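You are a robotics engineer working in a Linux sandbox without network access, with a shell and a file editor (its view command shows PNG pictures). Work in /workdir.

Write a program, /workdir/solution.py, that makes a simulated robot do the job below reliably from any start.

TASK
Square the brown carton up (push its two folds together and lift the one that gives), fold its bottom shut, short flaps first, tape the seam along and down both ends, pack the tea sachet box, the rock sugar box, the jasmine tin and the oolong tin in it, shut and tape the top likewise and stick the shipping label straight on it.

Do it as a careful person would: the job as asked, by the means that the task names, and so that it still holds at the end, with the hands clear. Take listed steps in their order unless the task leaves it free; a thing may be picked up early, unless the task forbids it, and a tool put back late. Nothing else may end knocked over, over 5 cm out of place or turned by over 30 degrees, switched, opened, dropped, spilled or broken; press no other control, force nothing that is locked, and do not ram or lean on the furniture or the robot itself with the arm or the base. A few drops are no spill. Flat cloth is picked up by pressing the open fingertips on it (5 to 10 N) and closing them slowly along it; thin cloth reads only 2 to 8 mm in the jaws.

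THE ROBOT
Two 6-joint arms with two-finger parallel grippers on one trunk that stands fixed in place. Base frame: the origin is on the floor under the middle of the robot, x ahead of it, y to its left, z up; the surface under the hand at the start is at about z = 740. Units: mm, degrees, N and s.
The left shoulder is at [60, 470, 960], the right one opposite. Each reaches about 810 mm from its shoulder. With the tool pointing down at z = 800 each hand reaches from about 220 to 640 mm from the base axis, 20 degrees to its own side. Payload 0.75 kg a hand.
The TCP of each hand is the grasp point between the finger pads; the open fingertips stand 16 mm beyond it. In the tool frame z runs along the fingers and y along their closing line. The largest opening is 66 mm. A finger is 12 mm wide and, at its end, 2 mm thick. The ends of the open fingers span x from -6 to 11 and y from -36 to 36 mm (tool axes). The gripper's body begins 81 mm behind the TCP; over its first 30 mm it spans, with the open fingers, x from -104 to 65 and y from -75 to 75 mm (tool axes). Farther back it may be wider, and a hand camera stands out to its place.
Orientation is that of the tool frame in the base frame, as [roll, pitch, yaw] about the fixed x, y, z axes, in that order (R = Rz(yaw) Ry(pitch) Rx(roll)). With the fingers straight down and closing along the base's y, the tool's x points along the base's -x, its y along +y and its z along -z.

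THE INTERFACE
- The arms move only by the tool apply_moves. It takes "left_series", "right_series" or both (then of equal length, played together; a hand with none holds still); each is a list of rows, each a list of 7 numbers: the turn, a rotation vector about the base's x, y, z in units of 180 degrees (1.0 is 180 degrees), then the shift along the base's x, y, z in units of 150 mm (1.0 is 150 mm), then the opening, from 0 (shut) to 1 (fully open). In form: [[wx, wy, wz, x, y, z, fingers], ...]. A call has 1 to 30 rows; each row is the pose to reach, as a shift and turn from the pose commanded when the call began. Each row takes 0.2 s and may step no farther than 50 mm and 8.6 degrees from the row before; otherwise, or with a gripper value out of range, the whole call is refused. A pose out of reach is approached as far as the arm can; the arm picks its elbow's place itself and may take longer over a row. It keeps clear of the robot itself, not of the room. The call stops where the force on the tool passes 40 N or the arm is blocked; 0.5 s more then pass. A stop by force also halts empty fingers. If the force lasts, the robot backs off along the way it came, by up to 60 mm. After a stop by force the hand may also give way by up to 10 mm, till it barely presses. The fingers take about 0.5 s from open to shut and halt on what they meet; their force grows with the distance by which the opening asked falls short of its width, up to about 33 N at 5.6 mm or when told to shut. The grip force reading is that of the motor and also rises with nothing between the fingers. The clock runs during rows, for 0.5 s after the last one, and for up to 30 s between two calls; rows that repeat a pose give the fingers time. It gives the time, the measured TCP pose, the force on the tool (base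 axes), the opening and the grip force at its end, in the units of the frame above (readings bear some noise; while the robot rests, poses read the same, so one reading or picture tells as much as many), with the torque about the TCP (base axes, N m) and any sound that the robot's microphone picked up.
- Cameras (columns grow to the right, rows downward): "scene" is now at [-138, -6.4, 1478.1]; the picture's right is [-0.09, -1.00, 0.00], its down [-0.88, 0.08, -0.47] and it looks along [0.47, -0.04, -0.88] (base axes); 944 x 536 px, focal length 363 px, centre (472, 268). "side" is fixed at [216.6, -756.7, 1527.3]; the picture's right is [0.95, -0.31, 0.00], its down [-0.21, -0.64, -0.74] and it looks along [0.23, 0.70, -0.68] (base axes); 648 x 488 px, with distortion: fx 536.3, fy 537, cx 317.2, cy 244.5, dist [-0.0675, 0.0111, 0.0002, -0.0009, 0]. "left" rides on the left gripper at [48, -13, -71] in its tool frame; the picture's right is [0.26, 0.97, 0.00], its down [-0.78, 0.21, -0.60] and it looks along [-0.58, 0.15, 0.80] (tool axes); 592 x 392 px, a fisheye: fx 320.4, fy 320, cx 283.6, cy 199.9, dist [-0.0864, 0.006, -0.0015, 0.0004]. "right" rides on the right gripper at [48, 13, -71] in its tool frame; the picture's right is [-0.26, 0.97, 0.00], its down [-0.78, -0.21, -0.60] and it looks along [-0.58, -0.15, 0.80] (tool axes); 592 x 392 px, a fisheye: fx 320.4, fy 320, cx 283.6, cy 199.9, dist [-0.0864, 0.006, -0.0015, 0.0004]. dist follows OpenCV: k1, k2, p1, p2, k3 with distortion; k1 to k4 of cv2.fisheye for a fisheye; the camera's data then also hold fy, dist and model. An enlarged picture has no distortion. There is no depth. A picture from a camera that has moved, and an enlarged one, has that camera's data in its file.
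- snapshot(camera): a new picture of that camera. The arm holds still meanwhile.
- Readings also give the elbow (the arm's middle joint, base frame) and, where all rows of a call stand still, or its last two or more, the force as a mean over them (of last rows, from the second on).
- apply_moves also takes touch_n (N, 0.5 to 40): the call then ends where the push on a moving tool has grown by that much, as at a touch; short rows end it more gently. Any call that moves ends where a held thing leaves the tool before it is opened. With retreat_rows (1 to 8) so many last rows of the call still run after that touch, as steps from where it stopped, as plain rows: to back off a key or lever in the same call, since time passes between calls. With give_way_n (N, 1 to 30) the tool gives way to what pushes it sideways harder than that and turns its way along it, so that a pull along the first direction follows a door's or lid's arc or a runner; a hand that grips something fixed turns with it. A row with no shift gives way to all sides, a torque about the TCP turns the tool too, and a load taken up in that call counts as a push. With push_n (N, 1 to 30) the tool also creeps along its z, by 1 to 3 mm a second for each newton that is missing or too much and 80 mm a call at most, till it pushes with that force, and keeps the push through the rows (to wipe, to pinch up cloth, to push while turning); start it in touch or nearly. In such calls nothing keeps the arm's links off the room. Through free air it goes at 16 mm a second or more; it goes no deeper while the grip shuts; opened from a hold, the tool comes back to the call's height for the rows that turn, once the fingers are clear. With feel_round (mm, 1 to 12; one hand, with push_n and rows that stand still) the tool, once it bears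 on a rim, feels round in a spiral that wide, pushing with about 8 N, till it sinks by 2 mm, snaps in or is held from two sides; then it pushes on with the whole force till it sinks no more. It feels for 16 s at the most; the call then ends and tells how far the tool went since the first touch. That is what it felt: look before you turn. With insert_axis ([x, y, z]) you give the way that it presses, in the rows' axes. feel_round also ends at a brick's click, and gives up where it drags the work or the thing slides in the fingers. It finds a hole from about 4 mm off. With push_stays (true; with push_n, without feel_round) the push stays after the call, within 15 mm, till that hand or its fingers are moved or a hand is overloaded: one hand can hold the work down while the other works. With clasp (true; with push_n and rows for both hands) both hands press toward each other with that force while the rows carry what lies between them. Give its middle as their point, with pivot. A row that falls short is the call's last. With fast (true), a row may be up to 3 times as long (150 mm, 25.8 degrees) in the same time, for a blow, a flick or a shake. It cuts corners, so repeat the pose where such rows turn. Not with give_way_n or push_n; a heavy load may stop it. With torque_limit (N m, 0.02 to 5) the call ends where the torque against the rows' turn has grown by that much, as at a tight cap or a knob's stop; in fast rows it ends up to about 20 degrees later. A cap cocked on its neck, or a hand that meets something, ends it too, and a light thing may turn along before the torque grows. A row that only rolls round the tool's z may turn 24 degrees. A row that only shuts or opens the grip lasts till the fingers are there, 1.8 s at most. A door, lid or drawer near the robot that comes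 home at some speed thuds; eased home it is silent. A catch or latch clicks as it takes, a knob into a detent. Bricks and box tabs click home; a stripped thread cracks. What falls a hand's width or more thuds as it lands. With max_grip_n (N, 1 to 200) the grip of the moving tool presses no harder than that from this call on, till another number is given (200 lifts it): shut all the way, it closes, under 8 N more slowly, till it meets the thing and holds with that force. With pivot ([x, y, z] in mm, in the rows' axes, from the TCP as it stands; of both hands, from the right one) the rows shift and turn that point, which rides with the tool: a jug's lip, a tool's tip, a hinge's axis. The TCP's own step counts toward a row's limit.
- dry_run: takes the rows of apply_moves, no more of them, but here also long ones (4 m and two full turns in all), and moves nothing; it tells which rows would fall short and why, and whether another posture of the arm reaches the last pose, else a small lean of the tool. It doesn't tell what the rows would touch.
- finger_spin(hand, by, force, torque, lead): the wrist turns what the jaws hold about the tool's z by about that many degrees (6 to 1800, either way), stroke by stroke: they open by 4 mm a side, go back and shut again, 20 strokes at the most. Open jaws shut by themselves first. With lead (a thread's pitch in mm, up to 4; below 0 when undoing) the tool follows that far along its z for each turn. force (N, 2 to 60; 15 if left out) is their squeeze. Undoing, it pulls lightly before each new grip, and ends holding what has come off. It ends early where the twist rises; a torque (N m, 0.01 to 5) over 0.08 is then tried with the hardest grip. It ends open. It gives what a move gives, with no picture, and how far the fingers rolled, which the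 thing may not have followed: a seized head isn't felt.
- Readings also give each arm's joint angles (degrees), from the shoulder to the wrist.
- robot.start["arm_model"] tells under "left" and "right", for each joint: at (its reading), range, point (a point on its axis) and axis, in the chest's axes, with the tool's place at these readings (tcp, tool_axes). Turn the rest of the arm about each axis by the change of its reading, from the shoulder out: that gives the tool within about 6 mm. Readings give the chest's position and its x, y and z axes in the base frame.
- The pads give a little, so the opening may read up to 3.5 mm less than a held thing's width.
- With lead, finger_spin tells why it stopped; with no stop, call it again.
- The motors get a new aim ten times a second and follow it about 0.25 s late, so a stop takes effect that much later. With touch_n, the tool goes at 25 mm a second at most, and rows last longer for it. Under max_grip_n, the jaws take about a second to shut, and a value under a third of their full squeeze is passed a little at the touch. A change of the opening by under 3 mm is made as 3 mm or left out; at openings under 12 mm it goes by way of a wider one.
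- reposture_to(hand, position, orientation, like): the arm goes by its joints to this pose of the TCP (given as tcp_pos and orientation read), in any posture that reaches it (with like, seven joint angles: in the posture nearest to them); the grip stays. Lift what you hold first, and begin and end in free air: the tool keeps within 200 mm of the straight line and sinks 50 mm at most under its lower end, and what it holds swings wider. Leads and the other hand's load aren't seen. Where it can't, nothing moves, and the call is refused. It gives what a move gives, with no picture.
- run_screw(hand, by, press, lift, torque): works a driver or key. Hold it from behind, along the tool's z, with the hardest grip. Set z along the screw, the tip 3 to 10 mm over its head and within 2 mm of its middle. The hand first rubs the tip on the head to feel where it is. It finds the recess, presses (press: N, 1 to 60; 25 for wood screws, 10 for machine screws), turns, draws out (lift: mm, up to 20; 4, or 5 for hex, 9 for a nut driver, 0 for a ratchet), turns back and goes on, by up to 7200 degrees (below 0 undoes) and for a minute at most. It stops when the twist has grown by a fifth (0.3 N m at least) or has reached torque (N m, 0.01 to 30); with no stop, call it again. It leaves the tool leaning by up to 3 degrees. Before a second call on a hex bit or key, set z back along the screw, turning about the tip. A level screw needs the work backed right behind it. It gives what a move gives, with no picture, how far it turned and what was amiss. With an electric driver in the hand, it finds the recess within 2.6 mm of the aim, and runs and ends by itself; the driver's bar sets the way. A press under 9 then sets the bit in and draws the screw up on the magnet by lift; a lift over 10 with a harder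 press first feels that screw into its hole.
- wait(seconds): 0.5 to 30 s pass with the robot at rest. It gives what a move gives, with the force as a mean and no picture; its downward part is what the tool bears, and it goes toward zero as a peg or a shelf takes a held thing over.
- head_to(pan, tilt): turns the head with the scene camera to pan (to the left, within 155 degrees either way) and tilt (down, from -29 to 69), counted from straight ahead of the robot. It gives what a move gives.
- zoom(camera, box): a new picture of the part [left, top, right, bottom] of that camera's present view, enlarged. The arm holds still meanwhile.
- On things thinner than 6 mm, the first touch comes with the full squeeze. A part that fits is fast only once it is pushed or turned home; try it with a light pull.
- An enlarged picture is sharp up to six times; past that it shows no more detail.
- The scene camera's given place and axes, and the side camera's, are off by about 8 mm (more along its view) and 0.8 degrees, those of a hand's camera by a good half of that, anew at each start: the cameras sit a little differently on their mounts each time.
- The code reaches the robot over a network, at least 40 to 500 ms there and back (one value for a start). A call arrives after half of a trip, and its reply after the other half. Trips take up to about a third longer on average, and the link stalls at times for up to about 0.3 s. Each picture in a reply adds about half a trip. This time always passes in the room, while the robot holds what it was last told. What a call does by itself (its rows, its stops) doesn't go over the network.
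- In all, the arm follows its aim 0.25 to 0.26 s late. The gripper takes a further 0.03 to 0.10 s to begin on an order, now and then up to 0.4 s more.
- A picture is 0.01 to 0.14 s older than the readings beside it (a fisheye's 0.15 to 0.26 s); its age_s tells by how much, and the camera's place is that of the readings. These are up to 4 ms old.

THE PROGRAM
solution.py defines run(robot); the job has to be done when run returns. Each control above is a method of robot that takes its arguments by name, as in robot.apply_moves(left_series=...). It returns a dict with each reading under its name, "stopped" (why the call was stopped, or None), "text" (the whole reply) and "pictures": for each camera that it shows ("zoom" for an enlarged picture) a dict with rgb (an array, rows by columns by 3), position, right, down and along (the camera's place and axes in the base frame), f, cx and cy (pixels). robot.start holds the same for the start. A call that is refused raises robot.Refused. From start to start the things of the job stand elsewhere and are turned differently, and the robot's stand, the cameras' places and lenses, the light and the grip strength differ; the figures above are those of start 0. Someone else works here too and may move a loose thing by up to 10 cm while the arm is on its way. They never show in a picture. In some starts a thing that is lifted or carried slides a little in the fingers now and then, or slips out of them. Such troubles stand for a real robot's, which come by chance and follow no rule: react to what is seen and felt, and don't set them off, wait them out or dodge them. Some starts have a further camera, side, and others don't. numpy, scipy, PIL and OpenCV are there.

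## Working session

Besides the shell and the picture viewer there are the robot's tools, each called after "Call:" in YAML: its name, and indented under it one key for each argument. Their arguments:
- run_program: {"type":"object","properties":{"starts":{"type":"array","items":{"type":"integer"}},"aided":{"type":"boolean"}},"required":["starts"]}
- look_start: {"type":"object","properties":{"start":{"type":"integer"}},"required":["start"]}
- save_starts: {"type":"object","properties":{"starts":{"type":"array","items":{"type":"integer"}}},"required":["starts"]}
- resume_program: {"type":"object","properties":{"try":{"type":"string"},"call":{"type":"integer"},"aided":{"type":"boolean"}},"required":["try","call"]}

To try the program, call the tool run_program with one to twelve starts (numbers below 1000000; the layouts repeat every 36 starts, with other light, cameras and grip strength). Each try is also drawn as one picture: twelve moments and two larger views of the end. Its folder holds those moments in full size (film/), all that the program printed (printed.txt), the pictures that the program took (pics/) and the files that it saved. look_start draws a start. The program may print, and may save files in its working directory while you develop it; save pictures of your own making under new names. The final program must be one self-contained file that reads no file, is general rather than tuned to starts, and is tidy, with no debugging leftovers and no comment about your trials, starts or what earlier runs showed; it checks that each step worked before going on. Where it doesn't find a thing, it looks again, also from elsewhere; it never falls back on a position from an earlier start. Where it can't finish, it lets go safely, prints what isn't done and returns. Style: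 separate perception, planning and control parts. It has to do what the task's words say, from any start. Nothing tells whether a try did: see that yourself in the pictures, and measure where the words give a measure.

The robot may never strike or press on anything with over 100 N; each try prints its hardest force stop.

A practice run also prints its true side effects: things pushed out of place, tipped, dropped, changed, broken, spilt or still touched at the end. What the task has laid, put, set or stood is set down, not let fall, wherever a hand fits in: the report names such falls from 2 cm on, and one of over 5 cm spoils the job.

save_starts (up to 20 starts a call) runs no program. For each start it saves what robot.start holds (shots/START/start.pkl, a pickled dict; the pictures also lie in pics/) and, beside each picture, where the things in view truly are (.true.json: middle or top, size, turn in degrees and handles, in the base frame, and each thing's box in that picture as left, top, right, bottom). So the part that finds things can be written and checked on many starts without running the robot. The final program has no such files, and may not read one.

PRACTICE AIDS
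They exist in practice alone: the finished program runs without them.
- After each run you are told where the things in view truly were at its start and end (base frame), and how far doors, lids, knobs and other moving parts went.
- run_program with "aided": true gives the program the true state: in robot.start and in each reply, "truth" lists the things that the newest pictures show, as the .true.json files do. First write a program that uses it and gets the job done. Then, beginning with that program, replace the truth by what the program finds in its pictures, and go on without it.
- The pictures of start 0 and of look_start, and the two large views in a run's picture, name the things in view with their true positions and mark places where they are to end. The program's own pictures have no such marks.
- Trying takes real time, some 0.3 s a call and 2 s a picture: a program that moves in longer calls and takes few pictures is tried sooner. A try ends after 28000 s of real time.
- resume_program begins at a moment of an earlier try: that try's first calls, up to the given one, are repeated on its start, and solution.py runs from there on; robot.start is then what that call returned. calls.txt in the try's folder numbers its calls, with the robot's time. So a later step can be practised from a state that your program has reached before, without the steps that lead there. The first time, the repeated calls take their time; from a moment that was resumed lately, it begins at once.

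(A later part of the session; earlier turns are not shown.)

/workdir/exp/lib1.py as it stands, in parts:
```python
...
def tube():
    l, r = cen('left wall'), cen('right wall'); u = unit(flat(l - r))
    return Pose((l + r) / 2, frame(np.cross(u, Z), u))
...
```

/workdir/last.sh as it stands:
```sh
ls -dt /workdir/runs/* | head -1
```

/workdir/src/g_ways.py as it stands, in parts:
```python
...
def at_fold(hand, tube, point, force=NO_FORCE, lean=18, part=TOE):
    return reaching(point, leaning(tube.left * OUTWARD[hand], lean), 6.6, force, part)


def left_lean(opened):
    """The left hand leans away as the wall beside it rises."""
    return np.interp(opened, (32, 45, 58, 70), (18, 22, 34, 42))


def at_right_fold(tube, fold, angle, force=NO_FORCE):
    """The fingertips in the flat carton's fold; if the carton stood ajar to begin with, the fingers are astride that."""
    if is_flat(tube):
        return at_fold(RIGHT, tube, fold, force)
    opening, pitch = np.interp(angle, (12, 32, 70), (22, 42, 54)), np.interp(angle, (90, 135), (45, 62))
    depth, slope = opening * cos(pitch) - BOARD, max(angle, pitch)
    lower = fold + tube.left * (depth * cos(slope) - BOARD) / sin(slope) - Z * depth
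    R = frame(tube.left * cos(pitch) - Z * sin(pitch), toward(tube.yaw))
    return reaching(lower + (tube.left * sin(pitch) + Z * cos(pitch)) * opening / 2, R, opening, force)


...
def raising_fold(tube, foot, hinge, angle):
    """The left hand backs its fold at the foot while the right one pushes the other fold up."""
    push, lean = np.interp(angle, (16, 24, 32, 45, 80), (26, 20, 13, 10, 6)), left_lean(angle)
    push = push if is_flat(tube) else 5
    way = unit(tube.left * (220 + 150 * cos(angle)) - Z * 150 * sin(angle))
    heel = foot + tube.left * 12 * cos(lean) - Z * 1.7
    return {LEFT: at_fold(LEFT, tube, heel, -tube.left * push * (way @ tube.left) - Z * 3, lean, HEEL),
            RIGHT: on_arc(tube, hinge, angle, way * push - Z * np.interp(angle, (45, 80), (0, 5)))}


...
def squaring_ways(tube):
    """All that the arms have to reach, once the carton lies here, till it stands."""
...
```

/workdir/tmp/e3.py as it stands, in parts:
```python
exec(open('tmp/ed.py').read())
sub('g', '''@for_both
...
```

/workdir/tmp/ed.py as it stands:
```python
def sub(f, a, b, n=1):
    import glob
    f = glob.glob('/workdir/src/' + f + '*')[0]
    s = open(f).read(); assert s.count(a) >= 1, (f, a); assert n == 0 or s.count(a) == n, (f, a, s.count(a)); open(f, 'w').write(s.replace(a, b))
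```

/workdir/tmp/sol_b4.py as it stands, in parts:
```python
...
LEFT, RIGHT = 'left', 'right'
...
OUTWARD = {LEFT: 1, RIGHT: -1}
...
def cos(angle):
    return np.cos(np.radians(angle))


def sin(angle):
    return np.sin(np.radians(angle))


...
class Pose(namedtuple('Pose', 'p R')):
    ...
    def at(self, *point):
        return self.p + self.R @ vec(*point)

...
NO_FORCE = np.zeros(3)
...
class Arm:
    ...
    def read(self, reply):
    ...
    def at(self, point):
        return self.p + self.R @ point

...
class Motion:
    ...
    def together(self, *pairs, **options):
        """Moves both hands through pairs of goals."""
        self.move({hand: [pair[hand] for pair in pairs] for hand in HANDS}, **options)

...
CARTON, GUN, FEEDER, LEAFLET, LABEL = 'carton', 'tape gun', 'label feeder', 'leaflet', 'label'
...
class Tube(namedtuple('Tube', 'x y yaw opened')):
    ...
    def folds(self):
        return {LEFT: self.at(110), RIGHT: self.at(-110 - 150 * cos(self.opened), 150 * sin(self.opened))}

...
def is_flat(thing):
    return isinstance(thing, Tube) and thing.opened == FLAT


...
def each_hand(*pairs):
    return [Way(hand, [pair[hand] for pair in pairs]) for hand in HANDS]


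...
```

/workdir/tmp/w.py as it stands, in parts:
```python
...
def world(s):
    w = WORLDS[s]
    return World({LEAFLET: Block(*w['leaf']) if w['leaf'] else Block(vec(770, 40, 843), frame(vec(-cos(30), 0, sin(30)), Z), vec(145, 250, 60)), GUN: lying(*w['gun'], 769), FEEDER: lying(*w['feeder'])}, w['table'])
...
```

Call:
resume_program:
  try: "103_start9"
  call: 248
  aided: true

```text
start 9: the program crashed; ended at 664 s after 27 calls; force stops 0; side effects: parcel right is still touched; parcel left is still touched; picture: runs/111_start9/film.png
truly, at the start (base frame, mm): brown carton middle [325.0, -9.0, 742.0], turned -89.0 degrees; tea sachet box middle [561.0, 299.0, 761.0], turned -81.0 degrees; brown carton inside top [280.0, -10.0, 818.0], turned -89.0 degrees; rock sugar box middle [580.0, 55.0, 758.0], turned -127.0 degrees; jasmine tin middle [373.0, 185.0, 761.0], turned -26.0 degrees; oolong tin middle [334.0, 305.0, 761.0], turned 37.0 degrees; shipping label middle [437.0, -340.0, 815.0], turned -88.0 degrees; brown carton left wall middle [324.0, 26.0, 748.0], turned to 2.0 degrees (shut 90.0, open 0.0); brown carton left bottom flap middle [239.0, 25.0, 748.0], turned to 0.0 degrees (shut 90.0, open 0.0); brown carton front bottom flap middle [236.0, -11.0, 742.0], turned to 0.0 degrees (shut 90.0, open 0.0); brown carton back wall middle [327.0, -159.0, 751.0], turned to 178.0 degrees (shut 90.0, open 0.0); brown carton back bottom flap middle [238.0, -160.0, 751.0], turned to 0.0 degrees (shut 90.0, open 0.0); brown carton left top flap middle [409.0, 27.0, 748.0], turned to 0.0 degrees (shut 90.0, open 0.0); brown carton front top flap middle [414.0, -8.0, 742.0], turned to 0.0 degrees (shut 90.0, open 0.0); brown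 carton back top flap middle [416.0, -158.0, 751.0], turned to 0.0 degrees (shut 90.0, open 0.0); label feeder middle [463.0, -339.0, 777.0], turned -88.0 degrees
truly, at the end (base frame, mm): brown carton middle [373.0, 133.0, 744.0], turned -93.0 degrees; tea sachet box middle [561.0, 299.0, 761.0], turned -81.0 degrees; brown carton inside top [329.0, 137.0, 821.0], turned -93.0 degrees; rock sugar box middle [508.0, 450.0, 758.0], turned -69.0 degrees; jasmine tin middle [342.0, 405.0, 761.0], turned -23.0 degrees; oolong tin middle [435.0, 404.0, 761.0], turned 57.0 degrees; shipping label middle [437.0, -340.0, 815.0], turned -88.0 degrees; brown carton right wall middle [364.0, -30.0, 801.0], turned to 45.0 degrees (shut 90.0, open 0.0); brown carton left wall middle [376.0, 193.0, 799.0], turned to 45.1 degrees (shut 90.0, open 0.0); brown carton back wall middle [367.0, 30.0, 856.0], turned to 135.0 degrees (shut 90.0, open 0.0); brown carton right bottom flap middle [279.0, -25.0, 801.0], turned to -0.0 degrees (shut 90.0, open 0.0); brown carton left bottom flap middle [292.0, 197.0, 799.0], turned to 0.0 degrees (shut 90.0, open 0.0); brown carton right top flap middle [449.0, -34.0, 801.0], turned to 0.0 degrees (shut 90.0, open 0.0); brown carton left top flap middle [461.0, 188.0, 799.0], turned to 0.0 degrees (shut 90.0, open 0.0); brown carton back bottom flap middle [279.0, 35.0, 856.0], turned to 0.0 degrees (shut 90.0, open 0.0); brown carton back top flap middle [456.0, 25.0, 856.0], turned to 0.1 degrees (shut 90.0, open 0.0)
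truly, parts that move: brown carton left wall turns from 90 (shut) to 0 (open) degrees: 2 at the start, 2 to 85.9 on the way, 45.1 at the end; brown carton left bottom flap turns from 90 (shut) to 0 (open) degrees: 0 at the start, 0 to 0 on the way, 0 at the end; brown carton front bottom flap turns from 90 (shut) to 0 (open) degrees: 0 at the start, 0 to 0.7 on the way, 0.7 at the end; brown carton back wall turns from 90 (shut) to 0 (open) degrees: 178 at the start, 94.1 to 178 on the way, 135 at the end; brown carton back bottom flap turns from 90 (shut) to 0 (open) degrees: 0 at the start, 0 to 0 on the way, 0 at the end; brown carton left top flap turns from 90 (shut) to 0 (open) degrees: 0 at the start, 0 to 0 on the way, 0 at the end; brown carton front top flap turns from 90 (shut) to 0 (open) degrees: 0 at the start, 0 to 1 on the way, 1 at the end; brown carton back top flap turns from 90 (shut) to 0 (open) degrees: 0 at the start, 0 to 0.1 on the way, 0.1 at the end
Traceback (most recent call last):
  File "solution.py", line 3139, in run
    JOB.raise_fold(t, *JOB.meet_folds(t)); look('end', t, True)
    ~~~~~~~~~~~~~~^^^^^^^^^^^^^^^^^^^^^^^
  File "solution.py", line 2428, in raise_fold
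    motion.go(LEFT, motion.shifted(LEFT, left * 50 + Z * 5, force=NO_FORCE), step=6)
    ~~~~~~~~~^^^^^^^^^^^^^^^^^^^^^^^^^^^^^^^^^^^^^^^^^^^^^^^^^^^^^^^^^^^^^^^^^^^^^^^
  File "solution.py", line 446, in go
    self.move({hand: list(goals)}, **options)
    ~~~~~~~~~^^^^^^^^^^^^^^^^^^^^^^^^^^^^^^^^
  File "solution.py", line 2981, in new
    r = old(self, *a, **k); after(self, r, *a, **k); return r
  File "solution.py", line 398, in move
    raise Stopped(reply['stopped'])
<run_path>.Stopped: stopped in row 7 (right hand): the held thing left the tool; the commanded pose is now the measured one
```

```bash
cd /workdir; d=$(./last.sh); echo $d; cut -c1-260 $d/log.txt; tail -12 tmp/mock19.txt | cut -c1-250
```

```text
/workdir/runs/111_start9
80 ang 84 slid 18 | toe-fold radial 2.9 tang -10.5 | miss(21,0,6) F(-2,-6,6)
left away ang 30 slid 61 | toe-fold radial -18.9 tang 111.8 | miss(19,-3,-2) F(-2,-2,-0)
away ang 30 slid 61 | toe-fold radial 21.2 tang 150.6 | miss(17,1,0) F(3,4,-0)
  [13] see carton (363,80,-3,30) 0.81/1870 n1 err(-2,0) y0.8 
  [23] meet_folds | l p(369,210,745) miss(-1,-0,-0) r0 F(0,-2,1) w7.6 | r p(355,-167,815) miss(-4,0,-3) r1 F(1,0,2) w40.8
  [24] meet_folds | l p(368,199,743) miss(-0,-1,0) r0 F(-2,2,1) w7.6 | r p(352,-134,809) miss(1,0,1) r0 F(-2,-2,2) w40.8
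  [25] raise_fold | l p(366,199,748) miss(2,-1,0) r0 F(1,5,3) w7.6 | r p(353,-50,863) miss(4,5,14) r2 F(-3,-10,3) w57.6
  [26] raise_fold | r p(355,-33,868) miss(3,12,11) r2 F(-8,-19,26) w61.6
   !! [27] STOP stopped in row 7 (right hand): the held thing left the tool; the commanded pose is now the measured one
9 ok calls 616 rows 7187 cpu 69 shut_bottom/arms:-0 splay/arms:-8 shut_top/arms:-1  square(360,20,0)!0.5 stand_(350,-20,142) S150 turn_o(350,20,78)!0.4 turn_o(350,-20,85)!0.5 slide splay(340,25,134) lead shut_t(370,-20,142) lead S150
31 ok calls 604 rows 6882 cpu 53 shut_bottom/arms:-0 splay/arms:-8 shut_top/arms:-1  square(375,0,0)!0.5 stand_(350,-20,142) S150 turn_o(350,0,90) turn_o(350,0,85) slide splay(340,25,134) lead shut_t(370,-20,142) lead S142
```

```bash
cd /workdir && grep -n "def beside_folds" -B2 -A22 src_ctx17a/g_ways.py; grep -n "def meet_folds" -A6 src_ctx17a/i_job.py; diff src_ctx17a/i_job.py src/i_job.py | head -90
```

```text
234-
235-@for_both
236:def beside_folds(hand, tube, gap, up):
237-    lean = left_lean(tube.opened) if hand == LEFT else 18
238-    return at_fold(hand, tube, tube.folds()[hand] + tube.left * OUTWARD[hand] * gap + Z * up, lean=lean)
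239-
240-
241-def on_arc(tube, hinge, angle, force=NO_FORCE, up=0):
242-    """The right hand at the fold that rises round the hinge."""
243-    return at_fold(RIGHT, tube, hinge + 150 * (Z * sin(angle) - tube.left * cos(angle)) + Z * up, force)
244-
245-
246-def raising_fold(tube, foot, hinge, angle):
247-    """The left hand backs its fold at the foot while the right one pushes the other fold up."""
248-    push, lean = np.interp(angle, (16, 24, 32, 45, 80), (26, 20, 13, 10, 6)), left_lean(angle)
249-    way = unit(tube.left * (220 + 150 * cos(angle)) - Z * 150 * sin(angle))
250-    heel = foot + tube.left * 12 * cos(lean) - Z * 1.7
251-    return {LEFT: at_fold(LEFT, tube, heel, -tube.left * push * (way @ tube.left) - Z * 3, lean, HEEL),
252-            RIGHT: on_arc(tube, hinge, angle, way * push)}
253-
254-
255-def squaring_ways(tube):
256-    """All that the arms have to reach, once the carton lies here, till it stands."""
257-    hinge, opened = tube.at(-110, 10), tube.slid(SQUARING_SLIDE)._replace(opened=86)
258-    left, right = each_hand(beside_folds(tube, 14, 60), beside_folds(tube, 0, 4))
236:    def meet_folds(self, tube):
237-        self.motion.together(beside_folds(tube, 14, 10))
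238-        self.motion.together(beside_folds(tube, 2, 6), step=6, free=False)
239-        return tube.at(112, 6), tube.at(-112, 8)
240-
241-    def raise_fold(self, tube, foot, hinge):
242-        """Raises the right fold, and bends the walls on so far that they spring back to square."""
40c40,41
<                 self.withdraw()
---
>                 with contextlib.suppress(Trouble):
>                     self.withdraw()
175c176
<             self.approach(CARTON, lambda: [None], lambda _: each_hand(beside_folds(self.world[CARTON], 14, 60)))
---
>             self.approach(CARTON, lambda: [None], lambda _: squaring_ways(self.world[CARTON])[:2])
237,239c238,240
<         self.motion.together(beside_folds(tube, 14, 10))
<         self.motion.together(beside_folds(tube, 2, 6), step=6, free=False)
<         return tube.at(112, 6), tube.at(-112, 8)
---
>         self.motion.together(beside_folds(tube, 14, 7))
>         self.motion.together(beside_folds(tube, 3, 5), step=6, free=False)
>         return tube.at(114, 6), tube.at(-121, 5)
246c247
<         motion.go(RIGHT, on_arc(tube, hinge, 90, left * 2 - Z * 11), step=8, free=False)
---
>         motion.go(RIGHT, bending_on(tube, hinge, 92), step=8, free=False)
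249,250c250
<         motion.go(RIGHT, *[on_arc(tube, hinge, angle, (left * cos(angle) - Z * sin(angle)) * 7 - Z * 4)
<                            for angle in (105, 120, 133, 142)], step=8, free=False)
---
>         motion.go(RIGHT, *[bending_on(tube, hinge, angle) for angle in (105, 120, 133, 142)], step=8, free=False)
570a571
>             self.park()
749c750
<         except Trouble as trouble:
---
>         except (Trouble, ValueError) as trouble:
```

```bash
cd /workdir && cat > tmp/e19.py <<'E'
exec(open('tmp/ed.py').read())
s=open('src/g_ways.py').read()
a=s.index('def at_right_fold'); b=s.index('def raising_fold')
s=s[:a]+'''@for_both
def beside_folds(hand, tube, gap, up):
    lean = left_lean(tube.opened) if hand == LEFT else 18
    return at_fold(hand, tube, tube.folds()[hand] + tube.left * OUTWARD[hand] * gap + Z * up, lean=lean)


def on_arc(tube, hinge, angle, force=NO_FORCE, up=0):
    """The right hand at the fold that rises round the hinge."""
    return at_fold(RIGHT, tube, hinge + 150 * (Z * sin(angle) - tube.left * cos(angle)) + Z * up, force)


'''+s[b:]
open('src/g_ways.py','w').write(s)
sub('g', "push = push if is_flat(tube) else 5", "push = push if is_flat(tube) else min(push, 8)")
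sub('i', "beside_folds(tube, 14, 7))\n        self.motion.together(beside_folds(tube, 3, 5), step=6", "beside_folds(tube, 14, 7))\n        self.motion.together(beside_folds(tube, 2, 4), step=6")
sub('i', "return tube.at(114, 6), tube.at(-121, 5)", "return tube.at(112, 5), tube.at(-112, 5)")
sub('i', "lambda _: squaring_ways(self.world[CARTON])[:2])", "lambda _: each_hand(beside_folds(self.world[CARTON], 14, 60)))")
E
python3 tmp/e19.py; OMP_NUM_THREADS=1 timeout 100 python3 mock.py 31 | tail -2 | cut -c1-200; rm -rf src_ctx19a; cp -r src src_ctx19a; ./go.sh "tries=4"
python3 -c "
print([36*3+k for k in (19,24,25,27,28,32,33,5,7,8,10,35)])"
```

```text
31 ok calls 604 rows 6882 cpu 67 shut_bottom/arms:-0 splay/arms:-8 shut_top/arms:-1  square(375,0,0)!0.5 stand_(350,-20,142) S150 turn_o(350,0,90) turn_o(350,0,85) slide splay(340,25,134) lead shut_t(
[127, 132, 133, 135, 136, 140, 141, 113, 115, 116, 118, 143]
```

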